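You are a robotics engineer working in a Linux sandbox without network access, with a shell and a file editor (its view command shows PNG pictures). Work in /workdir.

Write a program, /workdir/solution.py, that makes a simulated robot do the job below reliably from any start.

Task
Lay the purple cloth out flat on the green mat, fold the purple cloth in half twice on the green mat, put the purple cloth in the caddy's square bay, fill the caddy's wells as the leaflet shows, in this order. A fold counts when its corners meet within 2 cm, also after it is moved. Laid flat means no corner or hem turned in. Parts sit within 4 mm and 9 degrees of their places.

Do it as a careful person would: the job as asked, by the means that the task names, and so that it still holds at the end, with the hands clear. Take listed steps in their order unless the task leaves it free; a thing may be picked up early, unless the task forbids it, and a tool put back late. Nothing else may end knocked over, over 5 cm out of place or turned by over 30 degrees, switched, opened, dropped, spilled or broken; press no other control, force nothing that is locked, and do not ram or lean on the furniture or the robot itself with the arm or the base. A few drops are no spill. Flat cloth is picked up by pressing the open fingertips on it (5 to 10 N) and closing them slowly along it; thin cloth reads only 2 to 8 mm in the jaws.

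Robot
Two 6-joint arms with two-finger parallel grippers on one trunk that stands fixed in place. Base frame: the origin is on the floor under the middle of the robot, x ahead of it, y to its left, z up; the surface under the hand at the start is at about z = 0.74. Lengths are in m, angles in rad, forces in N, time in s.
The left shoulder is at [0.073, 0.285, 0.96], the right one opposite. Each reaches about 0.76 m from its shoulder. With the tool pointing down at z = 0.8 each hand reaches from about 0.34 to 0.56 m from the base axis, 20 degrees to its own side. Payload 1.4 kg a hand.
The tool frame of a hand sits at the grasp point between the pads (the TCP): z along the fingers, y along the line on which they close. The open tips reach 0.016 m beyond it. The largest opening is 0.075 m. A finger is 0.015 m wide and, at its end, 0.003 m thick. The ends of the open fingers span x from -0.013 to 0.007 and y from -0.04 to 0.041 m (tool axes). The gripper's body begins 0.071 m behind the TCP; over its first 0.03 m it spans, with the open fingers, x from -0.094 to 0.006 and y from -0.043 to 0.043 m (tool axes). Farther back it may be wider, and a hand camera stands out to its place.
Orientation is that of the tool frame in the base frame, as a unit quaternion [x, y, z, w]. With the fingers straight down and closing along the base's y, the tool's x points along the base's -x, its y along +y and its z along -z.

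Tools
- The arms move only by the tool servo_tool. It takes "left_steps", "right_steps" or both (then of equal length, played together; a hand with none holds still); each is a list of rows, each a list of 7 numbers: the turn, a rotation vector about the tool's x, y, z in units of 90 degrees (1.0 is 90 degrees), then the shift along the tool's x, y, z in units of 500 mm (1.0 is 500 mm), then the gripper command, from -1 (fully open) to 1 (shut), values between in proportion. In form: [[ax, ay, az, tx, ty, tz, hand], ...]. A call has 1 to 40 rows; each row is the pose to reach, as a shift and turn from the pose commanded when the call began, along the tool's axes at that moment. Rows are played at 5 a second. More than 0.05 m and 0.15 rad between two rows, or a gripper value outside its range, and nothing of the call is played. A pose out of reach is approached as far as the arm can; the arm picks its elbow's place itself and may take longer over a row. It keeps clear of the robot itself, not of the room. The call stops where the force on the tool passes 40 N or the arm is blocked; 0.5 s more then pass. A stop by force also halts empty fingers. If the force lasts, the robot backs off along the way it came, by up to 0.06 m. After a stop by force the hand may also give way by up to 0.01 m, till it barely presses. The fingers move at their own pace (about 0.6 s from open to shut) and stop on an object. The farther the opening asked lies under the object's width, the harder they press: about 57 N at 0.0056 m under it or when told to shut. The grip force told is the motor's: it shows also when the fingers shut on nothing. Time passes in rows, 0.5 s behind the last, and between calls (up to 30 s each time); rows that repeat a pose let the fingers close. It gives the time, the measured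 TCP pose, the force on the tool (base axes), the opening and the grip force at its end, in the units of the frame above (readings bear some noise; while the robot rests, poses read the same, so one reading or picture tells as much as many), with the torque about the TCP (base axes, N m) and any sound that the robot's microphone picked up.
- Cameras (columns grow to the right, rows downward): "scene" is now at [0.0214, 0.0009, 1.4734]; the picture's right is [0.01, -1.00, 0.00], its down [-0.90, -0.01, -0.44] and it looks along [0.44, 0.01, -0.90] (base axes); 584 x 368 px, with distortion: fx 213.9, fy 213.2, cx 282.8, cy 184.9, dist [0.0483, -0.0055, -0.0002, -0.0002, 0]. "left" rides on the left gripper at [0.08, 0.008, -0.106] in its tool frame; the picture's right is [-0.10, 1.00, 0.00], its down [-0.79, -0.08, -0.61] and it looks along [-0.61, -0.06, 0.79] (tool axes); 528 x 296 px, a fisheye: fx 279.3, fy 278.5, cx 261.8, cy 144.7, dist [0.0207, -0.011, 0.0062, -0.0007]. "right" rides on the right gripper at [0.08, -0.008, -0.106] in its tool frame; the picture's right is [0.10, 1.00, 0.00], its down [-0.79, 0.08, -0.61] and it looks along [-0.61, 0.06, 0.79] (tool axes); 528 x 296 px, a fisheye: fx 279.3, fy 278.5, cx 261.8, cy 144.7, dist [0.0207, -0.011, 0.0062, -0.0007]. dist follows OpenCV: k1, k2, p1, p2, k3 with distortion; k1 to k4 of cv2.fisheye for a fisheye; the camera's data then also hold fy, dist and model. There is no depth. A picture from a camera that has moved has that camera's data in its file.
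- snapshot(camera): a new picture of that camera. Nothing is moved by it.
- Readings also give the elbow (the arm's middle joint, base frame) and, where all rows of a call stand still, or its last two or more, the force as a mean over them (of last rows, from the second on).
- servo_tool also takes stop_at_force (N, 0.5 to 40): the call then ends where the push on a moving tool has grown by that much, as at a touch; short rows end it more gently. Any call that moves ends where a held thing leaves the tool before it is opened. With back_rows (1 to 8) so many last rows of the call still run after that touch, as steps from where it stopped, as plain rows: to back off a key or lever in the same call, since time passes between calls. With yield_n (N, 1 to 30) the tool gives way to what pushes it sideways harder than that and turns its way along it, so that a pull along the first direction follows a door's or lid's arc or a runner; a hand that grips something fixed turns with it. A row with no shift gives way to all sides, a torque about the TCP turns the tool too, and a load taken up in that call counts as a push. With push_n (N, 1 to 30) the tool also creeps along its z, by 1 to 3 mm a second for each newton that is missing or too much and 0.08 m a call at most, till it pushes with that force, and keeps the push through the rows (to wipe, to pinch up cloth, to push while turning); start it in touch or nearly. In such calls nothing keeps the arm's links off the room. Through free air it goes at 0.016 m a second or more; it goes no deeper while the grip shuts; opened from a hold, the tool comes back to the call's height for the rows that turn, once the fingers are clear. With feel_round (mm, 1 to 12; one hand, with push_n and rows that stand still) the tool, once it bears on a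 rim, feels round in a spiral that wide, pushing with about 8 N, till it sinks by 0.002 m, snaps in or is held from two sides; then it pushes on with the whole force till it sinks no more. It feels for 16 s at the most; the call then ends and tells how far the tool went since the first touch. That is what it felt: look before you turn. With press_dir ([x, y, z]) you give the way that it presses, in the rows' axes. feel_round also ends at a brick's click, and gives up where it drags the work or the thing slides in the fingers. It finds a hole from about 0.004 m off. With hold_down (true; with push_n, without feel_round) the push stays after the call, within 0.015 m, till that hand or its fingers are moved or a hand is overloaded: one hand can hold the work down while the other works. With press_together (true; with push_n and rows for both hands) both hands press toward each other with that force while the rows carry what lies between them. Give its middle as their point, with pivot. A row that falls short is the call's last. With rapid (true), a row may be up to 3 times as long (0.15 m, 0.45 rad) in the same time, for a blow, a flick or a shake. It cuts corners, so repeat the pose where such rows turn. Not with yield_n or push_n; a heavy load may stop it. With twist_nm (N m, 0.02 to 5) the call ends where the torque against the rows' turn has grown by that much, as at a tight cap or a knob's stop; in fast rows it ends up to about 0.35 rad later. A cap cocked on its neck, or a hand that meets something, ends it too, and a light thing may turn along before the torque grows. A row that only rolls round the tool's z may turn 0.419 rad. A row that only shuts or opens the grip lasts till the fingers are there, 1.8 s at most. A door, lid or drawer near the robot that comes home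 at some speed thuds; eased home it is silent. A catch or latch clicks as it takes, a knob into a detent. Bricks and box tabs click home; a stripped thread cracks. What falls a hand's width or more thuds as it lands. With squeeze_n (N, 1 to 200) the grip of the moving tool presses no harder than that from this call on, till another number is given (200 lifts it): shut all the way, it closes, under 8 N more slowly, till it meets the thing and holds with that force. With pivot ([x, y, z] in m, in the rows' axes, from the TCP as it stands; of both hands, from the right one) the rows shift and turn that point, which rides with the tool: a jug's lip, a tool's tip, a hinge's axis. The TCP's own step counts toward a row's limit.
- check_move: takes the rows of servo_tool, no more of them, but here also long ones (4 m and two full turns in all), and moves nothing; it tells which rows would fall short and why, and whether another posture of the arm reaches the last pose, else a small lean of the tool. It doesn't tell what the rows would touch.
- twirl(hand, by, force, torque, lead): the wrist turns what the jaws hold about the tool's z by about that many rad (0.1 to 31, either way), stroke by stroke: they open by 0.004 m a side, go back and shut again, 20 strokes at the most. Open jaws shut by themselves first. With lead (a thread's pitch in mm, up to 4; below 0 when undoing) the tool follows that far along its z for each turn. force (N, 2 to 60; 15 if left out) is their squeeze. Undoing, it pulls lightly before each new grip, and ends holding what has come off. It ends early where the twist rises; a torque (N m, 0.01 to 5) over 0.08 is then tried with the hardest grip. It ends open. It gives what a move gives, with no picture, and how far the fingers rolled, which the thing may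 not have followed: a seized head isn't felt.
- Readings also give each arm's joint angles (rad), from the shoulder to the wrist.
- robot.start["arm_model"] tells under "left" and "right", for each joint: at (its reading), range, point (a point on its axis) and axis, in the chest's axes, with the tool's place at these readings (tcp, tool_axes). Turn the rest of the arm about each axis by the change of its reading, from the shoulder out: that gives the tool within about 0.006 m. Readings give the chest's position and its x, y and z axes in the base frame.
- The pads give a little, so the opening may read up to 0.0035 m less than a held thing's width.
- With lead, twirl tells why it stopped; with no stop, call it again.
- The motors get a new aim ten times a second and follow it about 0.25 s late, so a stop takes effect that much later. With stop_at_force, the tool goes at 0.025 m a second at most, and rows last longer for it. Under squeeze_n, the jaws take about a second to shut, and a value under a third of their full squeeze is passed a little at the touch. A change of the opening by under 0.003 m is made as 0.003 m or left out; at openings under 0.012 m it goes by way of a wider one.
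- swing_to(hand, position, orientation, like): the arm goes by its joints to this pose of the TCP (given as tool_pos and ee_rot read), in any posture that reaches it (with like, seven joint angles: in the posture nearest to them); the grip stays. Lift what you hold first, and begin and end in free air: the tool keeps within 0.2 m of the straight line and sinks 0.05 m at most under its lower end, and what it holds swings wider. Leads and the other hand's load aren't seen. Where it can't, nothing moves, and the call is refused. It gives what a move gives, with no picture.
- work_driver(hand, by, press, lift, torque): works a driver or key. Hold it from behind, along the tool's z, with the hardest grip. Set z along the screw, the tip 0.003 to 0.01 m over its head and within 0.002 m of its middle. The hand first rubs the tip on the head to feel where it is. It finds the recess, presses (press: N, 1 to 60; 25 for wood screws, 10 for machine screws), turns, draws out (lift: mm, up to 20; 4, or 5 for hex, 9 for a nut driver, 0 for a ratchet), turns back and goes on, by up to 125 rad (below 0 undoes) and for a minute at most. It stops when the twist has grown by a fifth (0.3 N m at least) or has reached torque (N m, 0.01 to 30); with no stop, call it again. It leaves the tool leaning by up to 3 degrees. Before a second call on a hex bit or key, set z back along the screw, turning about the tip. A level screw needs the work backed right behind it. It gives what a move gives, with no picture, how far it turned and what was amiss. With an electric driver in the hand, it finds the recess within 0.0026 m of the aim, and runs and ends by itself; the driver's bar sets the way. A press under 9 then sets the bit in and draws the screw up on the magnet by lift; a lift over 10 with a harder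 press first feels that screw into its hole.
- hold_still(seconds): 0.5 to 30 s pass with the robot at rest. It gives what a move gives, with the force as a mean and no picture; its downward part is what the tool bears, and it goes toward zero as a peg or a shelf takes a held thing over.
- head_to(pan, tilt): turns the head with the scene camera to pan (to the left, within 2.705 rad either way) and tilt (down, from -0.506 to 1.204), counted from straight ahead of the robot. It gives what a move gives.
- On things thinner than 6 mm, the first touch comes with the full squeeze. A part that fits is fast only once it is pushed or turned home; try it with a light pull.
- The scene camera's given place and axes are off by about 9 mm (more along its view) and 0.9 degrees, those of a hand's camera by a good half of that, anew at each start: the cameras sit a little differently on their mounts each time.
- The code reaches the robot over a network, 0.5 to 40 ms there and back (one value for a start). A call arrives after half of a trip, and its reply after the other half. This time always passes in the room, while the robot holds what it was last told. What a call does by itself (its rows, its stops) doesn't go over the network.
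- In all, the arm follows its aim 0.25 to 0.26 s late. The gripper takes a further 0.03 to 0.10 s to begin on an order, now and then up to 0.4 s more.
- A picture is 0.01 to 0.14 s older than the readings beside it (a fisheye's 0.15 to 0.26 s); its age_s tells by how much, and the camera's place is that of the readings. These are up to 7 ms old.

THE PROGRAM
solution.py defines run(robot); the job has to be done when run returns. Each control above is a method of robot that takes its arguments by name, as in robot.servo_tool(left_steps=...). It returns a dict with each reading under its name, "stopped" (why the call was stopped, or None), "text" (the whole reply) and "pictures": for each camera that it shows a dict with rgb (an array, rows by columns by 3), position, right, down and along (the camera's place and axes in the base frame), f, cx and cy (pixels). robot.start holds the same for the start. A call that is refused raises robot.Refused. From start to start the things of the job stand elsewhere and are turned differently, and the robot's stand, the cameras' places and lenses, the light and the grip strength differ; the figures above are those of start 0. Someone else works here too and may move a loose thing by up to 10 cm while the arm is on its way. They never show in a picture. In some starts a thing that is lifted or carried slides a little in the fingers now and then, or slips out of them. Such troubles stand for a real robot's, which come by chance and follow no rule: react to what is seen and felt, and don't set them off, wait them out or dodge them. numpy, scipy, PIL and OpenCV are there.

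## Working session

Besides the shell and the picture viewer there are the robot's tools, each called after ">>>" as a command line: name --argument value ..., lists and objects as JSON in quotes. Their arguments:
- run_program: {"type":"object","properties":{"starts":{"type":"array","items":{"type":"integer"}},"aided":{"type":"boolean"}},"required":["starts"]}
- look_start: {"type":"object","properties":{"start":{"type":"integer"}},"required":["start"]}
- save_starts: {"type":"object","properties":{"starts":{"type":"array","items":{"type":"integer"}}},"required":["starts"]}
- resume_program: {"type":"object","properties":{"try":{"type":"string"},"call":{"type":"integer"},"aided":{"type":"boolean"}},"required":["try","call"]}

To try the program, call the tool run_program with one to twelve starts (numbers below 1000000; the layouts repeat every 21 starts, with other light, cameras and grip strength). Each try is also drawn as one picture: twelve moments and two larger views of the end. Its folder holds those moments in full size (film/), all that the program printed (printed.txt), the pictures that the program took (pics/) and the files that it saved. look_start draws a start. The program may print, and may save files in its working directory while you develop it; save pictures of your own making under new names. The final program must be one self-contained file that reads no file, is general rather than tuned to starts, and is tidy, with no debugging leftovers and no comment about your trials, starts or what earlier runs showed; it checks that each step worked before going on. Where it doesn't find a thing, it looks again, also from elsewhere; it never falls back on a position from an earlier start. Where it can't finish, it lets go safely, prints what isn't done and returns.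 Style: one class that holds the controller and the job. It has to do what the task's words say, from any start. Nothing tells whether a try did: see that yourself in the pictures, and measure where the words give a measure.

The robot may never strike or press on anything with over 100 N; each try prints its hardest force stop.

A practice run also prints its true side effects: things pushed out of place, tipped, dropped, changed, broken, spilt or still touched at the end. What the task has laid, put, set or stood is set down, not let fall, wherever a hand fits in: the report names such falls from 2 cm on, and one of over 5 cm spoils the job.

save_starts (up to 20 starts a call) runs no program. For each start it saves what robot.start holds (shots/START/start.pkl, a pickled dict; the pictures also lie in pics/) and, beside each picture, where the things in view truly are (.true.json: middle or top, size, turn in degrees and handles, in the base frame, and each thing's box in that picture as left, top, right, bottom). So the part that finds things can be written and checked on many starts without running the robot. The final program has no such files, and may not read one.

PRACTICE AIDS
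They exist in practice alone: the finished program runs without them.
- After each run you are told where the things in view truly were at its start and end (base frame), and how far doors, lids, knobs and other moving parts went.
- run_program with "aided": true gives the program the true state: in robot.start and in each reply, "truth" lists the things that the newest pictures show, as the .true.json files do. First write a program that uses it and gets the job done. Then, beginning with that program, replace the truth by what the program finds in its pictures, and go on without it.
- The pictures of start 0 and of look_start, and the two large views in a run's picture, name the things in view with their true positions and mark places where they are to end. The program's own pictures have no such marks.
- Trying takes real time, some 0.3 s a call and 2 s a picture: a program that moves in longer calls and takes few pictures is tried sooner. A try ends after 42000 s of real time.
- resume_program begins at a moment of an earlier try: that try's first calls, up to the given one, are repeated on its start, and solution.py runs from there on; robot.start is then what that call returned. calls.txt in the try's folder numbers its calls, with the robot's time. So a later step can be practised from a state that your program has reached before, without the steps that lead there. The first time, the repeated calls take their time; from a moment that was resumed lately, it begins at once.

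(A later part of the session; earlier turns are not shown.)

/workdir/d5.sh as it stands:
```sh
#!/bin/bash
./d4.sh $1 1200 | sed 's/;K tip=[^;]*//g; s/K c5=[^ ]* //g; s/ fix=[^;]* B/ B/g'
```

```bash
cd /workdir && sed -n 290,560p src/p4_cloth.py; cat src/p6_job.py
```

```text
        def bites():
            return {hand: self.plan_bite(hand, corners[hand] - 0.011 * towards(facing + side * np.pi / 2),
                                         facing, CORNER_BITE, flips[hand], BITE_LEAN[hand]) for hand, side in SIDE.items()}

        self.hover(bites(), FULL_OPENING)
        corners = {hand: corner_near(self.look(hand), corners[hand], towards(facing + side * 0.75 * np.pi)).point
                   for hand, side in SIDE.items()}
        pinned = self.bite(bites(), facing, CORNER_BITE)
        if not all(self.holds_cloth(hand) and self.width(hand) < 0.01 for hand in SIDE):
            raise Trouble("a corner of the cloth was missed or bunched up")
        spots = {hand: hem_spot(hand, pinned[hand] - corners[hand], facing) * [0, 1, 0] + [PLEAT[hand], 0, 0] for hand in SIDE}
        return {hand: (spots[hand], flips[hand]) for hand in SIDE}, hem_frame(corners)

    def spread(self, hold, start):
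        """Lifts the cloth by one hem till it hangs open, and draws it down onto the mat."""
        sheet = self.sheet
        start[2] = sheet[2] + wrap(start[2] - sheet[2])
        for gone, turned, z, tilt in ((0.15, 0.15, 0.86, 0.1), (0.5, 0.55, 0.97, 0.4), (1, 1, 1.07, 0.4)):
            self.carry_hem(hold, start + (sheet - start) * [gone, gone, turned], [(0, z, tilt)], 0.005)
        run_up, aside = self.touchdown(sheet)
        self.carry_hem(hold, sheet, [(run_up, 1.045, 0.8, aside)])
        self.reply = self.robot.hold_still(seconds=1.0)
        righting = np.interp(place([-0.15, -0.15, 0], sheet)[0], (0.26, 0.3), (0.6, 0.4))
        tips = self.carry_hem(hold, sheet, [(run_up - share * (run_up + 0.146), z, 0.8 - righting * share, aside * max(1 - share / 0.8, 0))
                                            for share, z in ((0.3, 0.995), (0.57, 0.94), (0.79, 0.87), (0.92, 0.81), (1, 0.753))])
        self.settle({hand: tip + 0.008 * SIDE[hand] * towards(sheet[2] + np.pi / 2) for hand, tip in tips.items()}, 0.003, 1)
        self.grip({hand: 0.03 for hand in SIDE}, 3)

    # ---- Folding and stowing -----------------------------------------------------------
    def lower_hem(self, frame):
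        """The frame of the hem that the hanging cloth has been laid down from, at the origin of `frame`."""
        hem = hem_frame({hand: outer_corner(self.look(hand), place([0.06, 0.15 * side, CLOTH_Z], frame), frame[2], side)
                         for hand, side in SIDE.items()})
        if abs(wrap(hem[2] - frame[2])) > 0.15:
            raise Trouble("the lower half of the cloth has come down askew")
        return hem

    def fold_first(self, hold, start):
        """Lifts the near hem, lays the hanging cloth down from its other hem and brings the hems together."""
        strip = self.best_place([0.085, 0.155], self.strip_strains)
        frame = np.r_[place([-STRIP_START, 0, 0], strip)[:2], strip[2]]
        self.carry_hem(hold, start, [(0, 0.8, 0.3)], 0.003)
        self.carry_hem(hold, frame, [(0.11, 1.05, 0.3), (0, 1.045, 0.3)])
        self.reply = self.robot.hold_still(seconds=1.0)
        self.carry_hem(hold, frame, [(0.115, 0.99, 0.2), (0.225, 0.935, 0.2), (0.235, 0.89, 0.2), (0.17, 0.86, 0.3)])
        try:
            hem = self.lower_hem(frame)
        except Trouble:
            self.spread(hold, np.r_[place([0.17, 0, 0], frame)[:2], frame[2]])
            raise
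        # The upper layer is laid to the left by half of what it gains as the inner one of the next fold.
        # That is less if the strip is drawn along for that fold.
        aside = 0.014 - 0.026 * np.linalg.norm(self.plan_strip_move(hem))
        hold = {hand: (spot + [0, aside, 0], flipped) for hand, (spot, flipped) in hold.items()}
        stations = (0.165, 0.875, 0.25), (0.115, 0.848, 0.3), (0.068, 0.818, 0.4), (0.025, 0.778, 0.4), (0, 0.758, 0.4)
        self.settle(self.carry_hem(hold, hem, stations), 0.002, 2)
        # The taut hem springs towards the hand that opens last.
        for hand in ("right", "left"):
            self.grip({hand: 0.025}, 2)
        self.folds = 1

    def bite_strip(self, hand, shape):
        """Takes both layers at the strip's right end. Gives the bitten edge, the pinned spot, the near corners and the flip."""
        strip, _, seen = cloth_box(shape, self.mat[2])
        closing, ends = strip[2] + np.pi / 2, {}
        flipped = better_flipped(hand, ((seen[0] + seen[3]) / 2, closing), ((seen[1] + seen[2]) / 2, closing))
        for end, corner in (("left", seen[1]), ("right", seen[0])):
            self.hover({hand: (corner - 0.005 * towards(strip[2]), jaw_axes(closing, 0, 0, flipped))}, FULL_OPENING, rise=0.08)
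            ends[end] = outer_corner(self.look(hand), at_height(corner, STRIP_Z), strip[2], SIDE[end])
        closing = heading(ends["left"] - ends["right"])
        edge = at_height(ends["right"] + STRIP_GRIP * towards(closing - np.pi / 2), CLOTH_Z)
        self.follow({hand: [(edge + 0.05 * UP, jaw_axes(closing, 0.1, 0, flipped))]}, adapt=True)
        edge = edge_near(self.look(hand), edge, closing)
        # A stretched arm gives way more.
        bite = STRIP_BITE._replace(lead=STRIP_BITE.lead * max(distance(hand, edge) / 0.42, 1))
        return edge, self.bite({hand: self.plan_bite(hand, edge, closing, bite, flipped)}, closing, bite)[hand], ends, flipped

    def tow_strip(self, hand, raised, end, move):
        """Draws the strip along by its raised end. Gives the frame of its other end, moved as that is seen to move."""
        (tip, axes), outlines = raised, []
        taut = tip - 0.066 * towards(end[2] + np.pi / 2) - 0.045 * UP
        for moved, route in ((0, []), (move, [(taut, axes), (taut + move, axes)])):
            self.carry({hand: route + [(tip + moved, about_z(0.3) @ axes)]}, 0.015)
            outlines.append(cloth_near(self.look(hand), place([0.075, -0.03, STRIP_Z], end) + moved, 0.13).edge)
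        before = local(outlines[0], end)
        before = before[before[:, 1] > -0.06]
        return least_squares(lambda frame: cdist(place(before, frame), outlines[1]).min(1), end + move,
                             loss="soft_l1", f_scale=0.001, x_scale=[0.01, 0.01, 0.1]).x

    def plan_strip_move(self, strip):
        """The move along itself that brings the strip's middle as near to the right arm as it needs it."""
        crease = place([[0, 0, 0], [0.08, 0, 0], [0.16, 0, 0]], strip)
        moves = [length * towards(strip[2] - np.pi / 2) for length in np.arange(0.04, 0.25, 0.005)]
        moves = [move for move in moves if (local(crease + move, self.mat)[:, :2] + MAT_HALF > [0.022, 0.018]).all()]
        return min([np.zeros(3)] + moves, key=lambda move: max(distance("right", crease[1] + move), 0.54) + 0.3 * np.linalg.norm(move))

    def shortfall(self, end):
        """How much farther the strip's raised end has to go, as told by the place where the fold has begun to form."""
        crease = edge_near(self.scene(), place([0.03, -0.16, STACK_Z], end), end[2] + np.pi / 2)
        return np.clip(0.7 * (-local(crease, end)[1] - 0.152), -0.008, 0.01)

    def fold_second(self, shape):
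        """Lays the strip's right end over onto its left end, where the right hand will reach the fold."""
        hand = "left"
        edge, start, ends, flipped = self.bite_strip(hand, shape)
        strip = hem_frame(ends)
        end = np.r_[ends["left"][:2], strip[2]]
        # The strip is as much longer than the cloth as its layers are out of step.
        surplus = np.clip(np.linalg.norm(ends["left"] - ends["right"]) - CLOTH_SIDE, 0, 0.014)
        first, span = local(start, end), -0.0025 - 0.55 * surplus - 2 * local(start, strip)[1]

        def route():
            # It ends sideways with the near side raised, which draws the drooping corners out to their full length.
            return [(place(first + [aside, share * span, height], end),
                     turn(roll * towards(end[2] + np.pi / 2)) @ jaw_axes(end[2] + np.pi / 2, tilt, 0, flipped))
                    for aside, share, height, tilt, roll in SECOND_FOLD]

        self.lift_layers(hand, route()[:3], edge, strip[2] + np.pi / 2, 0.024)
        move = self.plan_strip_move(strip)
        if move.any():
            end = self.tow_strip(hand, route()[2], end, move)
        # The farther the right hand has to reach into the bay, the more the upper layers fall back on the way there.
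        allowance = OVERLAP + np.array([0.02, 0.032]) * (distance("right", self.bay()) - 0.565)
        first[0] += allowance[0]
        self.folds = 2
        self.carry({hand: route()[3:6]})
        span += allowance[1] + self.shortfall(end)
        self.carry({hand: route()[6:]})
        self.settle({hand: route()[-1][0]}, 0.002, 2)
        self.slip_out(hand, 0.03)
        with suppress(Trouble):
            corner = self.open_corner(hand, at_height(end, STACK_Z), end[2])
            self.pat_in(hand, at_height(corner, MAT_Z), end[2], min(local(corner, end)[1] + surplus + 0.002, 0.03))

    def open_corner(self, hand, point, facing):
        """Looks down on the folded cloth's four corners. Gives the corner of a box round them."""
        self.rise(hand)
        self.swing({hand: self.viewpoint(hand, point, 0.22)}, {hand: FULL_OPENING})
        return outer_corner(self.look(hand), point, facing, 1)

    def pat_in(self, hand, corner, facing, depth, room=0.016, opening=0.0, tilt=-0.12):
        """Squares the layers up: the back of a finger pushes those that stand out at `corner` in, as the lowest one stays."""
        out, options = facing + np.pi / 2, []
        for lean, more, swivel in product(np.arange(-0.6, 0.9, 0.05), (0, 0.1, 0.2), (0, 0.2, -0.2)):
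            axes = jaw_axes(out + swivel, tilt + more, lean)
            tip = corner + PAT_SPOT * towards(facing) + (0.004 + 0.003 * abs(lean)) * UP + opening / 2 * axes[:, 1]
            stations = (0.016, 0.026), (room, 0.026), (room, 0), (0.0065 - depth, 0), (0.016 - depth, 0.003), (0.018 - depth, 0.04)
            options.append((abs(lean) + 3 * more + 1.5 * abs(swivel), [(tip + y * towards(out) + z * UP, axes) for y, z in stations]))
        poses = self.choose(hand, options, opening)[0]
        self.hover({hand: poses[0]}, opening, rise=0.035)
        self.look(hand)
        for route in (poses[:2], poses[2:3], poses[3:4]):
            self.follow({hand: route}, 0.008)
            self.settle({hand: route[-1][0]}, 0.002, 2)
            if np.linalg.norm(self.pose(hand)[0] - route[-1][0]) > 0.012:
                raise Trouble("the finger was held up beside the cloth")
        self.follow({hand: poses[4:]}, 0.01)

    def slip_out(self, hand, opening):
        """Lets go of the cloth and draws the fingers back along themselves."""
        self.grip({hand: opening}, 3)
        tip, axes = self.pose(hand)
        self.follow({hand: [(tip - 0.04 * axes[:, 2], axes)]}, 0.015, adapt=True)

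    def lift_layers(self, hand, route, edge, closing, depth):
        """Lifts the pinched layers along `route`, and lays them back if one of them stays on the mat."""
        self.carry({hand: route[1:]})
        if self.left_behind(hand, edge, closing, depth):
            self.carry({hand: route[-2::-1]})
            self.grip({hand: 0.03}, 3)
            raise Trouble("the fingers missed a layer of the cloth")

    def bay(self):
        return np.r_[place(at_height(BAY_MIDDLE, 0), self.caddy)[:2], self.caddy[2]]

    def plan_towing(self, hand, middle, closing, bite):
        """The pose in which the hand takes the folded cloth's edge near its middle, and a route that keeps that edge level."""
        bay = self.bay()
        aside = np.interp(local(middle, bay)[1], *STOW_ASIDE)
        if hand == "left":
            end, oversteer, heights = [-0.07, 0.225, 0], 0, ((0.225, 0.26), (0.76, 0.768))
        else:
            end, oversteer = [0, -0.054, 0], 0.5 * (distance(hand, bay) < 0.6)
            heights = (-0.055, -0.025, 0.03, 0.13, 0.255), (0.77, 0.8, 0.822, 0.825, 0.772)
        lean = np.interp(max(distance(hand, middle), distance(hand, place(end, bay))), (0.45, 0.61), (0, 0.55))
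        flipped = better_flipped(hand, (middle, closing), (place(end, bay), bay[2] + np.pi / 2))
        edge, goal = middle + aside * towards(closing - np.pi / 2), np.add(end, [aside, 0, 0])
        pose = self.plan_bite(hand, edge, closing, bite, flipped, lean)
        square = about_z(-closing - wrap(heading(pose[1][:, 1]) - closing, np.pi)) @ pose[1]
        grips = [(abs(roll) + tilt + 25 * lift, lift, about_x(roll) @ about_y(tilt) @ square)
                 for roll, tilt, lift in product(np.arange(-0.8, 0.81, 0.04), (-0.1, 0.05, 0.2, 0.35), (0, 0.006, 0.012, 0.018))]
        return pose, [self.choose(hand, [(cost, [(place([x, y, np.interp(y, *heights) + lift], bay), about_z(bay[2] + trailing) @ axes)])
                                         for cost, lift, axes in grips], STOW_OPENING, room=(-1, 0.008))[0][0]
                      for x, y, trailing in towing_track(local(edge + bite.depth * towards(closing), bay), closing - bay[2], goal, oversteer)]

    def stow(self, shape):
        """Draws the folded cloth by its closed edge into the bay, or first to where the right hand reaches it."""
        stack, size, _ = cloth_box(shape, self.mat[2])
        edge = place([0, -size[1] / 2, STACK_Z], stack)
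        hand = "left"
        with suppress(Trouble):
            self.plan_towing("right", edge, stack[2] + np.pi / 2, STACK_BITE)
            hand = "right"
        self.swing({hand: self.viewpoint(hand, edge, 0.28)}, {hand: FULL_OPENING})
        seen = cloth_box(cloth_near(self.look(hand), at_height(stack, STACK_Z), 0.15), stack[2])[2]
        edge, closing = (seen[0] + seen[3]) / 2, heading(seen[3] - seen[0]) + np.pi / 2
        bite = STACK_BITE
        for tries_left in (2, 1, 0):
            self.hover({hand: self.plan_towing(hand, edge, closing, bite)[0]}, FULL_OPENING)
            pose, route = self.plan_towing(hand, edge_near(self.look(hand), edge, closing), closing, bite)
            pinned = self.bite({hand: pose}, closing, bite)[hand]
            # Jaws that hold fewer or more than the four layers would draw them apart.
            if 0.0068 < self.width(hand) < 0.0105 or not tries_left:
                break
            bite = bite._replace(depth=bite.depth + 0.005 * np.sign(0.008 - self.width(hand)))
            self.slip_out(hand, 0.03)
        self.carry({hand: [(at_height(pinned, 0.765), pose[1])] + route}, 0.015)
        self.settle({hand: route[-1][0]}, 0.003, 1)
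        self.slip_out(hand, STOW_OPENING)

    def square_in_bay(self, shape):
        """Pats in the layers that have slid out on the way, with one finger inside the bay's wall and the other outside."""
        bay = self.bay()
        corner = self.open_corner("right", at_height(cloth_box(shape, bay[2])[2][1], STACK_Z + BAY_Z - MAT_Z), bay[2])
        x, y, _ = local(corner, bay)
        room = min(BAY_HALF - 0.004 - y, 0.016)
        self.pat_in("right", place([max(x, 0.008 - BAY_HALF), y, BAY_Z], bay), bay[2], max(0.021, 0.016 - room), room, FULL_OPENING, 0.03)

    def looks_folded(self, shape):
        """Whether the outline is that of the cloth after the folds that were made."""
        size = cloth_box(shape, self.mat[2])[1]
        return (self.folds > 0 and np.abs(size - [0.165, 0.3 if self.folds == 1 else 0.165]).max() < 0.035
                and shape.area > (0.9 - 0.1 * self.folds) * size.prod())

    def lies_in_bay(self, shape):
        return np.abs(local(shape.middle, self.bay())[:2]).max() < 0.03

    def lay_flat(self):
        """Spreads the cloth till it is seen to lie flat on the mat. Gives its outline."""
        for _ in range(7):
            shape = self.survey_cloth()
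            if self.lies_flat(shape):
                return shape
            with self.handling_cloth():
                self.spread(*self.take_near_hem(shape) if self.lies_open(shape) else self.take_free_hem(self.choose_hem(shape)))
        raise Trouble("the cloth could not be laid flat")

    def pack_cloth(self):
        """Lays, folds and stows the cloth, each time going on from the state in which it is seen."""
        shape = self.lay_flat()
        for _ in range(10):
            if self.folds == 2 and self.lies_in_bay(shape):
                with suppress(Trouble):
                    self.square_in_bay(shape)
                return
            if not self.looks_folded(shape):
                self.folds = 0
                if not self.lies_open(shape):
                    shape = self.lay_flat()
            with self.handling_cloth():
                if self.folds == 0:
                    self.fold_first(*self.take_near_hem(shape))
                elif self.folds == 1:
                    self.fold_second(shape)
                else:
                    self.stow(shape)
            shape = self.survey_cloth()
        raise Trouble("the cloth could not be folded and stowed")


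    # ---- The job -----------------------------------------------------------------------
    def get_bearings(self):
        self.park()
        self.find_mat()
        for hand in SIDE:
            self.calibrate(hand)
            self.park(hand)
        self.survey_table()
        self.sheet = self.best_place([CLOTH_SIDE / 2] * 2, self.sheet_strains)

    def let_go(self):
        """Sets down whatever the hands still hold, and takes them out of the way."""
        for part in list(self.held):
            tip, axes = self.carrying_pose(part, spot_under(part, self.poses[part]), self.pose("right")[1])
            self.rise("right")
            self.follow({"right": [(at_height(tip, 0.9), axes), (tip, axes)]}, 0.015, adapt=True)
            self.release_part(part)
        self.put_down_cloth()

    def work(self):
        """Does the steps in their order, and says which of them are not done."""
        steps = [(self.get_bearings, "finding the things"), (self.pack_cloth, "folding and stowing the cloth"),
                 (self.fill_wells, "filling the wells")]
        try:
            while steps:
                steps[0][0]()
                del steps[0]
        except (Trouble, self.robot.Refused) as trouble:
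            print(f"Not done: {', '.join(name for _, name in steps)} ({trouble}).")
        with suppress(Trouble, self.robot.Refused):
            self.let_go()
```

```bash
cd /workdir && cat dev/e100.py; echo ------; cat dev/e101.py; echo -----; cat dev/t207.py; echo ----; cat dev/gaps236.py; cat d4.sh
```

```text
def lay(j,t,frame,floor,hand=None):
    j.snapshot('scene'); T=1e3*(local(TT(j),frame)-[0,0,floor]); H=np.zeros(3)
    if hand:
        tip,ax=j.pose(hand); H=1e3*(local(tip-j.width(hand)/2*ax[:,1]*np.sign(ax[:,1]@j.out),frame)-[0,0,floor])
    j.__dict__.setdefault('trace',[]).append((t,T,H)); pickle.dump(j.trace,open('trace.pkl','wb'))
def pat(j,hand,spot,out,floor,frame,tag,limit=1,depths=(.006,.012,.018)):
    way=j.out=towards(out); options=[]
    for lean,tilt,swivel,flip in product(np.arange(-.8,.96,.05),(.08,.2,-.05),(0,.2,-.2),(0,1)):
        axes=jaw_axes(out+swivel,tilt,lean,flip); half=FULL_OPENING/2*axes[:,1]*np.sign(axes[:,1]@way)
        tip=at_height(spot,floor+.002+.005*abs(axes[2,0])+max(-tilt,0)*.075)+half
        options.append((abs(lean)+3*abs(tilt-.08)+1.5*abs(swivel)+.6*flip,[(tip+d*way,axes) for d in (min(.014,limit),*[.005-x for x in depths])]))
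    poses=j.choose(hand,options,FULL_OPENING)[0]
    j.hover({hand:poses[0]},FULL_OPENING); keep(j,j.look(hand),'XP'+tag)
    j.touch_down({hand:poses[0]},0,.035); j.settle({hand:poses[0][0]},.002,1); lay(j,tag+'0',frame,floor,hand)
    for k,p in enumerate(poses[1:]):
        j.follow({hand:[p]},.004); lay(j,tag+str(k+1),frame,floor,hand)
    j.follow({hand:[(poses[-1][0]+.012*way+.003*UP,poses[0][1]),(poses[-1][0]+.014*way+.05*UP,poses[0][1])]},.01); j.reply=j.robot.hold_still(seconds=1.5); lay(j,tag+'e',frame,floor,hand)
def square(j,hand,floor,tag):
    shape=j.survey_cloth(); stack,_,seen=cloth_box(shape,j.mat[2]); c=at_height(seen[1],floor+.012); c=corner_at(Corner(seen[1],0,0,shape.view.pose[0]),floor+.012).point
    j.swing({hand:j.viewpoint(hand,c,.22)},{hand:FULL_OPENING}); v=keep(j,j.look(hand),'XQ'+tag)
    yaw=stack[2]; c=outer_corner(v,c,yaw,1); frame=np.r_[c[:2],yaw]; lay(j,tag,frame,floor)
    spot=c+.016*towards(yaw); limit=1
    if tag=='b':
        x,y,_=local(spot,j.bay()); D('spot',ii([x,y])); spot=spot+max(-.07-x,0)*towards(yaw); limit=BAY_HALF-.003-y; yaw=j.caddy[2]
    try:
        pat(j,hand,spot,yaw+np.pi/2,floor,frame,tag+'y',limit)
        if tag=='m' and j.X: pat(j,hand,c-.03*towards(yaw+np.pi/2),yaw+np.pi,floor,frame,tag+'x',1,(.005,.01))
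    except Trouble as e: D('nopat',e)
def _m(j,r,*a): j.X=True; square(j,'left',MAT_Z,'m')
def _b(j,r,*a):
    if j.pt[0]=='r': square(j,'right',BAY_Z,'b')
hook('fold_second',after=_m); hook('stow',after=_b)
hook('lower_hem',after=lambda j,r,f: D('hem'+ii([*local(at_height(r,0),f)[:2],wrap(r[2]-f[2])])))
------
def lay(j,t,hand=None):
    frame,floor=j.pf; j.snapshot('scene'); T=1e3*(local(TT(j),frame)-[0,0,floor]); tip,ax=j.pose(hand); H=1e3*(local(tip-j.width(hand)/2*ax[:,1],frame)-[0,0,floor])
    j.__dict__.setdefault('trace',[]).append((t,T,H)); pickle.dump(j.trace,open('trace.pkl','wb'))
_pi=Packer.pat_in
def pi(j,h,c,f,depth,*a):
    t='m' if c[2]==MAT_Z else 'b'; j.pf=np.r_[c[:2],f],c[2]; lay(j,t,h); D('pat%.0f'%(1e3*depth)+(ii(local(c,j.bay())[:2]) if t=='b' else '')); j.pk=[t,0]
    try: _pi(j,h,c,f,depth,*a)
    except Trouble as e: D('NOPAT',e); raise
    finally: j.pk=None; lay(j,t+'e',h)
Packer.pat_in=pi
def _st(j,r,g,*a):
    if getattr(j,'pk',None):
        j.pk[1]+=1
        if j.pk[1]>1: lay(j,'%s%d'%tuple(j.pk),list(g)[0])
hook('settle',after=_st)
hook('lower_hem',after=lambda j,r,f: D('hem'+ii([*local(at_height(r,0),f)[:2],wrap(r[2]-f[2])])))
def experiment(j):
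    begin(j); j.pack_cloth(); j.survey_cloth(); D("C"+ii(local(TT(j)[2],j.caddy)[:2]-BAY_MIDDLE),j.robot.truth["purple cloth"]["top_z"])
    if FULL: D('PARTS'); mark(j,'parts'); j.fill_wells(); j.survey_cloth()
-----
import glob,sys,pickle,numpy as np
from scipy.spatial.distance import cdist
ii=lambda a:' '.join('%3d'%round(x) for x in a)
for f in sorted(glob.glob('/workdir/runs/%s_*/trace.pkl'%sys.argv[1])):
    L=pickle.load(open(f,'rb')); s=int(f.split('start')[1].split('/')[0]); print(s,'L%d'%(s%21),' '.join('%s:%d'%(t,round(cdist(T[:,:2],T[:,:2]).max())) for t,T,H in L))
    for t,T,H in L:
        T=T[[2,1,0,3]]
        if len(sys.argv)>2 and t in sys.argv[2].split(','): print('   %-3s'%t,'f',ii(H),'|y',ii(T[:,1]),'|x',ii(T[:,0]),'|z',ii(T[:,2]))
----
import numpy as np, itertools
C={1024:[[0.498, -0.303, 0.758], [0.507, -0.312, 0.754], [0.507, -0.308, 0.748], [0.507, -0.321, 0.766]],
1025:[[0.465, -0.03, 0.772], [0.464, -0.041, 0.757], [0.469, -0.04, 0.749], [0.468, -0.043, 0.772]],
1026:[[0.432, -0.282, 0.758], [0.43, -0.287, 0.754], [0.434, -0.288, 0.748], [0.433, -0.295, 0.766]],
1027:[[0.547, -0.023, 0.761], [0.552, -0.013, 0.758], [0.558, -0.024, 0.749], [0.55, -0.02, 0.767]],
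1028:[[0.539, -0.3, 0.759], [0.547, -0.291, 0.756], [0.55, -0.303, 0.748], [0.536, -0.3, 0.764]],
1029:[[0.416, -0.231, 0.76], [0.419, -0.217, 0.758], [0.426, -0.232, 0.748], [0.42, -0.23, 0.771]],
1030:[[0.45, -0.317, 0.759], [0.447, -0.321, 0.755], [0.448, -0.333, 0.748], [0.454, -0.324, 0.766]],
1031:[[0.508, -0.105, 0.761], [0.516, -0.096, 0.758], [0.517, -0.107, 0.748], [0.516, -0.104, 0.772]],
1032:[[0.525, -0.095, 0.759], [0.541, -0.087, 0.756], [0.538, -0.09, 0.748], [0.521, -0.101, 0.773]],
1034:[[0.532, -0.072, 0.759], [0.525, -0.079, 0.756], [0.528, -0.083, 0.748], [0.519, -0.09, 0.763]],
1035:[[0.398, -0.327, 0.759], [0.402, -0.32, 0.755], [0.404, -0.333, 0.748], [0.391, -0.334, 0.765]]}
for k,c in C.items():
    c=np.array(c)
    print(k,' '.join('%d%d:%4.1f/%4.1f'%(i,j,1e3*np.linalg.norm((c[i]-c[j])[:2]),1e3*np.linalg.norm(c[i]-c[j])) for i,j in itertools.combinations(range(4),2)))
#!/bin/bash
cd /workdir; python3 - "$@" <<'Q'
import sys,glob,os,re
for d in sorted(glob.glob('runs/%s_start*'%sys.argv[1])):
    L=[l.strip() for l in open(d+'/dbg.txt').read().replace('the ','').split('\n') if l.strip() and not re.match(r'cad|WRONG|MARK|[ns]\d|w\d\.\d/\d\.\d$|@\d+ open 1.0 s\d+$|tow|[lr]-?\d\.\d$',l)]
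    print(d.split('start')[1]+'L%d'%(int(d.split('start')[1])%21),';'.join(L)[:int(sys.argv[2]) if len(sys.argv)>2 else 900])
Q
date +%T
```

```bash
cd /workdir && python3 dev/t207.py 237 m,my3,mye,b,by0,by3,bye
```

```text
756 L0 m:13 my0:13 my1:10 my2:11 my3:12 mye:11 mx0:11 mx1:11 mx2:11 mxe:11 b:16 by0:16 by1:11 by2:13 by3:13 bye:15
   m   f   0   0   0 |y -13   0 -11  -6 |x   3   3  -1   2 |z   3  12  15  24
   my3 f  16 -12   1 |y -18 -21 -25 -24 |x   3   5  -6   2 |z   3  13  14  22
   mye f  18   0  53 |y -15 -14 -20 -17 |x   3   1  -7  -2 |z   3  12  15  23
   b   f   0   0   0 |y -12  -2 -14 -11 |x   7   8  -2   8 |z   3  13  15  22
   by0 f  13  12   0 |y -12  -2 -14 -11 |x   7   8  -2   8 |z   3  13  15  22
   by3 f  16 -13   3 |y -19 -24 -25 -27 |x   9  11  -2  10 |z   5  16  17  24
   bye f  17   1  52 |y -15 -13 -22 -18 |x   7   8  -4   8 |z   3  13  15  21
757 L1 m:9 my0:9 my1:8 my2:8 my3:8 mye:11 mx0:11 mx1:11 mx2:11 mxe:11 b:11 by0:11 by1:9 by2:10 by3:10 bye:11
   m   f   0   0   0 |y  -5   4  -4   0 |x  -2   2  -1   2 |z   3  11  15  20
   my3 f  14   4   3 |y  -6  -2  -8  -7 |x  -3   3  -3   2 |z   3  12  14  20
   mye f  18   2  53 |y  -5   1  -6  -4 |x  -2   3  -5   0 |z   3  12  15  21
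   b   f   0   0   0 |y  -6   0  -7  -9 |x   4   7  -1   0 |z   3  12  14  20
   by0 f  16  14   1 |y  -6   0  -7  -9 |x   4   7  -1   0 |z   3  12  14  20
   by3 f  17 -12   3 |y -18 -21 -23 -24 |x   6   6  -2   1 |z   6  15  19  25
   bye f  16   1  52 |y -12 -11 -16 -17 |x   4   5  -5  -2 |z   3  11  14  21
758 L2 m:14 my0:14 my1:11 my2:12 my3:13 mye:14 mx0:13 mx1:12 mx2:12 mxe:15 b:22 by0:22 by1:18 by2:16 by3:18 bye:20
   m   f   0   0   0 |y -15  -2 -12  -8 |x   2   6   0   0 |z   4  12  15  22
   my3 f  16 -12   3 |y -17 -21 -24 -24 |x   2   7  -5   0 |z   3  14  15  24
   mye f  18   1  52 |y -15 -14 -21 -17 |x   1   5  -7  -3 |z   4  12  14  21
   b   f   0   0   0 |y -16  -2 -17 -15 |x   8  11  -5   0 |z   3  14  30  34
   by0 f  22  13   0 |y -16  -2 -17 -15 |x   8  11  -5   0 |z   3  14  30  34
   by3 f  19 -11   3 |y -17 -20 -26 -26 |x   7   7  -8  -4 |z   3  16  31  36
   bye f  22   0  53 |y -16 -10 -22 -20 |x   8   8  -8  -3 |z   3  14  31  36
759 L3 m:17 my0:17 my1:16 my2:16 my3:17 mye:15 mx0:15 mx1:14 mx2:14 mxe:15 b:14 by0:14 by1:13 by2:13 by3:13 bye:13
   m   f   0   0   0 |y  -7  -1  -5 -11 |x   5   3  -1  14 |z   3  11  13  21
   my3 f  18 -12   4 |y -19 -21 -24 -26 |x   8   6  -2  15 |z   6  11  15  24
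   mye f  17   1  52 |y -11  -7 -10 -15 |x   7   4  -5   9 |z   3  10  13  21
   b   f   0   0   0 |y  -8  -2 -11 -16 |x  14  11   2  10 |z   3  14  27  28
   by0 f  23  14   4 |y  -8  -2 -11 -16 |x  14  11   2  10 |z   3  14  27  28
   by3 f  20 -11   3 |y -20 -20 -25 -26 |x  12   9   0   7 |z   3  14  27  29
   bye f  23   0  52 |y -15 -10 -17 -19 |x  11  12   1   9 |z   3  12  28  28
760 L4 m:16 my0:16 my1:18 my2:19 my3:19 mye:18 mx0:17 mx1:17 mx2:16 mxe:20 b:27 by0:27 by1:23 by2:24 by3:23 bye:23
   m   f   0   0   0 |y -13   1 -10  -5 |x   6   6  -1  14 |z   3  11  14  18
   my3 f  17 -12   3 |y -17 -20 -25 -24 |x   8   8  -2  17 |z   4  13  13  21
   mye f  16   0  52 |y -15 -14 -22 -18 |x   8   8  -6  11 |z   3   9  12  19
   b   f   0   0   0 |y -11   0 -15 -12 |x  21  21  -1  10 |z   3  12  16  18
   by0 f  20  12   0 |y -11   0 -15 -12 |x  21  21  -1  10 |z   3  12  16  18
   by3 f  19 -12   1 |y -20 -20 -23 -22 |x  19  20  -3   9 |z   3  12  13  16
   bye f  20   0  51 |y -17 -12 -20 -18 |x  20  19  -2   8 |z   3  12  10  18
761 L5 m:23 my0:23 my1:21 my2:21 my3:22 mye:21 mx0:21 mx1:21 mx2:21 mxe:21 b:17 by0:17 by1:17 by2:18 by3:17 bye:16
   m   f   0   0   0 |y -17  -2 -16 -13 |x   0   7  22   0 |z   6  17  15  20
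   my3 f  15 -12   2 |y -19 -23 -27 -25 |x  -1   9  19   0 |z   6  17  15  25
   mye f  17  -1  53 |y -17 -15 -23 -20 |x   0   7  18  -3 |z   6  13  15  21
   b   f   0   0   0 |y -12  -7 -16 -21 |x  -1   3  13  -3 |z   8  15  16  28
   by0 f  15  12   2 |y -12  -7 -16 -21 |x  -1   3  13  -3 |z   8  15  16  28
   by3 f  14 -14   1 |y -20 -23 -28 -28 |x   0   6  14  -3 |z   8  15  15  28
   bye f  17  -2  56 |y -14 -15 -21 -24 |x  -1   4  12  -4 |z   9  13  16  31
762 L6 m:16 my0:16 my1:14 my2:14 my3:14 mye:10 mx0:10 mx1:10 mx2:10 mxe:10 b:17 by0:17 by1:10 by2:9 by3:9 bye:11
   m   f   0   0   0 |y -11   0  -8  -8 |x   2   0   7  13 |z   3  11  15  21
   my3 f  17 -12   2 |y -19 -21 -24 -26 |x   5   3   9  17 |z   4  11  15  21
   mye f  18   1  53 |y -14 -14 -17 -18 |x   5   3   5  12 |z   3   9  15  21
   b   f   0   0   0 |y -10   1 -12 -16 |x   5   4  -1   5 |z   3  11  14  20
   by0 f  13  10   1 |y -10   1 -12 -16 |x   5   4  -1   5 |z   3   6  14  20
   by3 f  17 -12   3 |y -17 -18 -23 -26 |x   8   8   0   7 |z   3   9  15  23
   bye f  16   2  52 |y -15 -13 -18 -20 |x   6   6  -3   4 |z   3  10  14  20
763 L7 m:14 my0:14 my1:12 my2:12 my3:11 mye:7 mx0:7 mx1:7 mx2:12 mxe:14 b:14 by0:14 by1:13 by2:13 by3:13 bye:14
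   m   f   0   0   0 |y -11   2   1   0 |x   2  -1  10   7 |z   4  12  16  22
   my3 f  16 -13   2 |y -19 -23 -24 -26 |x   1   2  11   9 |z   4  16  17  22
   mye f  18   1  53 |y -13 -11 -12 -15 |x   1  -2   5  -1 |z   4  11  16  20
   b   f   0   0   0 |y  -4   0  -5 -10 |x   9   8   7  -2 |z   4  12  17  17
   by0 f  14   5   2 |y  -4  -1  -5 -10 |x   9   8   6  -2 |z   2   4  11  18
   by3 f  17 -11   3 |y -18 -15 -18 -22 |x  11  11   9   0 |z   2   4  11  19
   bye f  16   2  53 |y -12  -8 -11 -14 |x   9  11   5  -2 |z   3   9  14  17
```

```bash
cd /workdir && python3 dev/t207.py 238 m,me,b,b2,b3,be; ./d5.sh 238 | grep -o "^[0-9]*L[0-9]*\|pat[0-9]*[^;]*" | tr '\n' ' '
```

```text
764 L8 m:21 m2:21 m3:19 me:19 b:20 b2:20 b3:17 be:16
   m   f  24 -28 131 |y  -9   1   1  -1 |x   2   2  20  17 |z   8  15  15  21
   me  f  17  11  45 |y  -9   0  -1  -2 |x   2   3  19  17 |z   8  15  15  21
   b   f   1 -57 130 |y -22  -9  -3  -5 |x   1  -2   9  11 |z   5  13  14  20
   b2  f  15  16   3 |y -22  -9  -3  -5 |x   1  -2   9  11 |z   5  13  14  20
   b3  f  16 -15   5 |y -23 -21 -25 -25 |x   1   5  15  18 |z   7  18  20  27
   be  f  17  -2  44 |y -23 -14 -10 -11 |x   1   0   7  11 |z   6  12  16  21
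766 L10 m:20 m2:20 m3:9 me:15 b:9 b2:9 b3:13 be:13
   m   f   1 -35 133 |y -15  -1  -5   2 |x   2   2   6  13 |z   4  11  16  22
   me  f  17   5  44 |y -15  -6  -8  -3 |x   2   3   3  10 |z   4  10  16  20
   b   f   1 -57 131 |y -12  -3 -10  -6 |x   7   4  -1   6 |z   3  12  15  20
   b2  f  16   9   4 |y -12  -3 -10  -6 |x   7   4  -1   6 |z   3  12  15  20
   b3  f  16 -14   5 |y -18 -21 -25 -24 |x  10   7  -1   8 |z   8  16  17  24
   be  f  17  -3  45 |y -14 -13 -17 -12 |x   9   6  -4   4 |z   3  10  14  19
767 L11 m:19 m2:19 m3:13 me:13 b:14 b2:14 b3:10 be:20
   m   f   1 -39 130 |y -15  -3  -2   0 |x   0   1  14  10 |z   3  10  15  19
   me  f  17   1  45 |y -15  -7  -8  -4 |x   0   1  10   6 |z   3   9  15  19
   b   f -24 -41 128 |y -13  -2   1  -2 |x   8   6  10  12 |z   3   9  14  20
   b2  f  16   4   7 |y -14  -6  -1  -5 |x   8   9  13  16 |z   3   8   9  15
   b3  f  15 -15   4 |y -32 -28 -22 -24 |x   7   7  11  14 |z   3   6   5  13
   be  f  16  -1  46 |y -30 -13  -9 -12 |x   7   6   6  16 |z   3   4   9  52
768 L12 m:21 m2:21 m3:18 me:17 b:16 b2:16 b3:15 be:11
   m   f  14 -43 131 |y -10   0   1  -4 |x   1   0  18   9 |z   3  15  16  20
   me  f  17   7  45 |y -10  -3  -5  -6 |x   1   0  17   8 |z   3  13  15  20
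   b   f   3 -45 136 |y -11  -1  -1  -4 |x   3   2  15   9 |z   3  12  16  20
   b2  f  17  14   6 |y -11  -1  -1  -4 |x   3   2  15   9 |z   3  12  16  20
   b3  f  18 -15   4 |y -20 -22 -26 -26 |x   1  -1  13   6 |z   3  10  13  19
   be  f  21  -5  46 |y -14 -11 -13 -15 |x   3   1  12   5 |z   3  10  15  20
769 L13 m:22 m2:22 m3:14 me:17 b:17 b2:17 b3:13 be:23
   m   f   4 -49 128 |y -17  -2  -3   1 |x  -1  -1   8  11 |z   3  12  17  23
   me  f  17   0  45 |y -17  -5  -7  -5 |x  -1   1   6  10 |z   3  12  17  23
   b   f -26 -39 125 |y -17  -3   0 -11 |x   4   3   7  14 |z   3  12  16  22
   b2  f  15   5   4 |y -17  -4   0 -10 |x   4   2   7  16 |z   3   2   1  18
   b3  f  15 -15   5 |y -30 -21 -17 -25 |x   4   3   9  15 |z   3   2   2  19
   be  f  17  -4  45 |y -26  -8  -3 -12 |x   3   3   7  14 |z   3   8  10  19
770 L14 m:30 m2:30 m3:24 me:22 b:16 b2:16 b3:13 be:12
   m   f  -8 -35 132 |y -14  -4   3  -5 |x   0   1  25   6 |z   4  14  16  19
   me  f  17   5  44 |y -14  -7  -6 -10 |x   0   2  21   4 |z   4  15  16  21
   b   f -10 -63 132 |y -19 -12  -5 -16 |x  -3  -4   3  -8 |z  14  27  22  33
   b2  f  15  14   5 |y -19 -12  -5 -16 |x  -3  -4   3  -8 |z  14  27  22  33
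   b3  f  16 -14   2 |y -23 -36 -28 -33 |x  -4  -3   3  -7 |z  14  27  22  35
   be  f  16  -4  43 |y -22 -27 -19 -25 |x  -4  -4   2  -9 |z  14  28  25  37
771 L15 m:12 m2:12 m3:10 me:11 b:22 b2:22 b3:9 be:19
   m   f   2 -37 132 |y -10  -5  -2  -6 |x   2   3  11   8 |z   3  11  15  21
   me  f  16   8  44 |y -10  -7  -3  -7 |x   2   5  11   8 |z   3  11  15  21
   b   f   9 -59 122 |y -10 -23  -2 -14 |x   6   9  12   9 |z   3  11  11  20
   b2  f  16  12   3 |y -10 -23  -2 -14 |x   6   9  12   9 |z   3  11  11  20
   b3  f  17 -14   7 |y -19 -27 -21 -27 |x   9   9  17  12 |z   9  17  14  29
   be  f  17  -2  44 |y -16 -25  -7 -15 |x   7   8  12   9 |z   3  11   8  19
772 L16 m:18 m2:18 m3:8 me:12 b:15 b2:14 b3:11 be:21
   m   f  -5 -40 133 |y -14  -3   0   1 |x   0   1   7   8 |z   4   9  14  22
   me  f  17   5  44 |y -14  -5  -5  -3 |x   0   2   3   5 |z   3   8  14  21
   b   f -21 -43 129 |y -16  -8  -1  -4 |x   5   5   6  12 |z   3   8  12  20
   b2  f  15  12   1 |y -16  -8  -2  -4 |x   5   5   6  12 |z   3   6   7  15
   b3  f  14 -14   4 |y -37 -31 -26 -28 |x   4   3   5  11 |z   3   6   7  17
   be  f  16  -2  44 |y -33 -17 -12 -22 |x   2   2   1  19 |z   3   3   7  60
773 L17 m:19 m2:19 m3:15 me:14 b:12 be:12
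   m   f  12 -37 124 |y  -9  -2   3   1 |x   2   0  17  14 |z   3  13  14  21
   me  f  16   7  45 |y  -9  -5  -2  -2 |x   2   0  13  13 |z   3  13  15  21
   b   f   4 -67 133 |y -13  -5  -1  -5 |x   7   3  10  12 |z   3  11  14  20
   be  f  11   7  20 |y -13  -5  -1  -5 |x   7   3  10  12 |z   3  11  14  20
774 L18 m:14 m2:14 m3:8 me:8 b:19 b2:18 b3:12 be:20
   m   f  17 -39 145 |y  -9   1   3   1 |x   1  -1   7   6 |z   5  12  16  24
   me  f  18   8  45 |y  -9  -2  -2  -2 |x   1   0   5   5 |z   5  11  16  24
   b   f   3 -46 124 |y -19  -7   0  -6 |x   3   3   8  10 |z   4  12  15  21
   b2  f  15   9   3 |y -19  -7  -1  -6 |x   3   3   8  10 |z   3   8   9  20
   b3  f  15 -15   4 |y -31 -26 -21 -26 |x   1   1   6   9 |z   7  10   9  21
   be  f  17  -4  44 |y -25 -12  -6 -11 |x   1   1   5   7 |z   4  10  12  19
775 L19 m:23 m2:23 m3:19 me:19 b:17 b2:18 b3:19 be:21
   m   f -18 -36 142 |y -13  -3  -4   3 |x   1   2  14  17 |z   3  14  16  26
   me  f  17   4  46 |y -13  -5  -7  -3 |x   1   1  12  16 |z   3  13  16  21
   b   f -52 -41 136 |y -13  -6  -3  -2 |x   8   6  12  21 |z   3  12  15  21
   b2  f  15   7   5 |y -13  -6  -3  -3 |x   8   7  13  23 |z   3   5   7  11
   b3  f  16 -15   4 |y -31 -26 -21 -21 |x   8   7  13  24 |z   3   4   5  10
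   be  f  17  -2  44 |y -21  -9  -6  -4 |x   8   6  10  20 |z   3   7  11  16
764L8 pat8 pat21(-85 69) 765L9 766L10 pat14 pat21(-76 78) 767L11 pat16 pat21(-80 84) 768L12 pat10 pat21(-70 75) 769L13 pat17 pat21(-77 84) 770L14 pat14 pat21(-84 71) 771L15 pat9 pat21(-83 76) 772L16 pat15 pat21(-84 75) 773L17 pat10 pat21(-81 76) 774L18 pat10 pat21(-70 80) 775L19 pat12 pat21(-84 84) 
```

```bash
cd /workdir && ls runs/238_start765 && tail -5 runs/238_start765/calls.txt && tail -30 runs/238_start765/printed.txt && ./d5.sh 238 | grep "^765" && sed -n 1,140p src/p1_geo.py
```

```text
calls.txt
dbg.txt
film
film.png
lag.npy
log.pkl
pics
printed.txt
solution.py
state_106.pkl
state_42.pkl
state_74.pkl
state_91.pkl
state_end.pkl
129 241.2 s servo_tool
130 243.9 s head_to
131 244.2 s snapshot
132 244.2 s snapshot
133 244.2 s snapshot
765L9 @74 open 0.93 s280 NOTFLAT;w3.0;@91 open 0.93 s272 NOTFLAT;w3.5;@106 open 0.88 s260 NOTFLAT;EXC Trouble('left hand cannot reach [0.2, 0.38, 0.81]') ['experiment:2355', 'pack_cloth:1784', 'lay_flat:1775', 'survey_cloth:1250', 'park:987', 'rise:974', 'follow:923', 'reach:856', 'reach:856', 'reach:856', 'reach:856', 'reach:856', 'reach:856', 'reach:857']

# ---- Geometry --------------------------------------------------------------------------
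def turn(vector):
    return Rotation.from_rotvec(vector).as_matrix()


def turn_of(matrix):
    return Rotation.from_matrix(matrix).as_rotvec()


def about_x(angle):
    c, s = np.cos(angle), np.sin(angle)
    return np.array([[1, 0, 0], [0, c, -s], [0, s, c]])


def about_y(angle):
    c, s = np.cos(angle), np.sin(angle)
    return np.array([[c, 0, s], [0, 1, 0], [-s, 0, c]])


def about_z(angle):
    c, s = np.cos(angle), np.sin(angle)
    return np.array([[c, -s, 0], [s, c, 0], [0, 0, 1]])


def unit(vector):
    return vector / (np.linalg.norm(vector, axis=-1, keepdims=True) + 1e-12)


def wrap(angle, period=2 * np.pi):
    return (angle + period / 2) % period - period / 2


def heading(vector):
    return np.arctan2(vector[1], vector[0])


def towards(angle):
    return np.array([np.cos(angle), np.sin(angle), 0.0])


def at_height(point, z):
    return np.array([point[0], point[1], z])


def place(points, frame):
    """Points given in a frame (x, y, yaw) on the table, in the base frame."""
    return np.asarray(points, float) @ about_z(frame[2]).T + [frame[0], frame[1], 0]


def local(points, frame):
    return (np.asarray(points, float) - [frame[0], frame[1], 0]) @ about_z(frame[2])


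def hem_frame(corners):
    """The frame at the middle of a hem, with y from its right to its left corner."""
    return np.r_[(corners["left"] + corners["right"])[:2] / 2, heading(corners["left"] - corners["right"]) - np.pi / 2]


def hem_spot(hand, offset, facing):
    """The spot that lies at `offset` from a hem's corner, as seen from the hem's middle (x into the cloth)."""
    x, y, _ = offset @ about_z(facing)
    return np.array([x, y + SIDE[hand] * CLOTH_SIDE / 2, 0])


def towing_track(start, trailing, end, oversteer):
    """Stations (x, y, heading of the tail) for towing the folded cloth down the y axis so that it arrives straight."""
    head, track = at_height(start, 0), []
    tail = head + TOWED_LENGTH * towards(trailing)
    for y in np.linspace(start[1], end[1], 16)[1:]:
        most = 0.8 * abs(head[1] - y)
        head = np.array([np.clip(end[0] - oversteer * (tail[0] - end[0]), head[0] - most, head[0] + most), y, 0])
        tail = head + TOWED_LENGTH * unit(tail - head)
        track.append((head[0], y, heading(tail - head)))
    return track


def tool_axes(facing, lean=0.0, roll=0.0):
    """Fingers down, rolled about the vertical, then leaning their tips towards `facing`."""
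    return about_z(facing) @ about_y(-lean) @ about_z(roll) @ DOWN


def jaw_axes(closing, tilt=0.0, lean=0.0, flipped=False):
    """Fingers down and closing along the heading `closing`, their tips tilted that way and leaning across it."""
    return about_z(closing - np.pi / 2) @ about_x(tilt) @ about_y(-lean) @ about_z(np.pi * flipped) @ DOWN


def holding_pose(foot, height, facing, lean):
    """The fingertips' pose with the pads round an upright part, this high over its foot."""
    axes = tool_axes(facing, lean)
    return foot + height * UP + axes @ [0.003, 0, 0.01], axes


def between(start, end, share):
    return (start[0] + share * (end[0] - start[0]),
            start[1] @ turn(share * turn_of(start[1].T @ end[1])))


def stride(start, end, length, angle):
    """How many steps of this length and this angle lie between two poses."""
    return max(np.linalg.norm(end[0] - start[0]) / length, np.linalg.norm(turn_of(start[1].T @ end[1])) / angle)


def gap_to_robot(pose):
    """How far the hand, with its TCP at this pose, stays from the robot's shoulders and their plate."""
    balls = pose[0] + HAND_BALLS[:, :3] @ pose[1].T
    shoulders = np.sqrt((balls[:, 0] - 0.06) ** 2 + (np.abs(balls[:, 1]) - 0.3) ** 2 + np.maximum(balls[:, 2] - 0.96, 0) ** 2) - 0.052
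    return (np.minimum(gap_to_box(balls, *SHOULDER_PLATE), shoulders) - HAND_BALLS[:, 3]).min()


def arm_base(hand):
    return np.array([0.06, 0.3 * SIDE[hand], 0.96])


def bearing(hand, point):
    return heading(np.asarray(point)[:2] - arm_base(hand)[:2])


def distance(hand, point):
    return np.linalg.norm(np.asarray(point)[:2] - arm_base(hand)[:2])


def better_flipped(hand, *stations):
    """Whether the hand rolls less over these (point, closing heading) pairs when it is turned half round."""
    rolls = np.unwrap([(closing - np.pi / 2, -bearing(hand, point)) for point, closing in stations], axis=0).sum(1)
    return abs(wrap((rolls.min() + rolls.max()) / 2)) > np.pi / 2


def forward(hand, q):
    """The TCP's place and axes, and a point and the direction of each joint's axis."""
    side, base = SIDE[hand], arm_base(hand)
    axes = about_z(-side * q[0])
    point = base + axes @ [0.02, 0, 0]
    joints = [(base, -side * UP), (point, axes[:, 1])]
    axes = axes @ about_y(q[1])
    point = point + axes @ [0, 0, UPPER_ARM]
    joints.append((point, axes[:, 1]))
    axes = axes @ about_y(q[2] - np.pi / 2)
    point = point + axes @ FOREARM
    joints.append((point, axes[:, 1]))
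```

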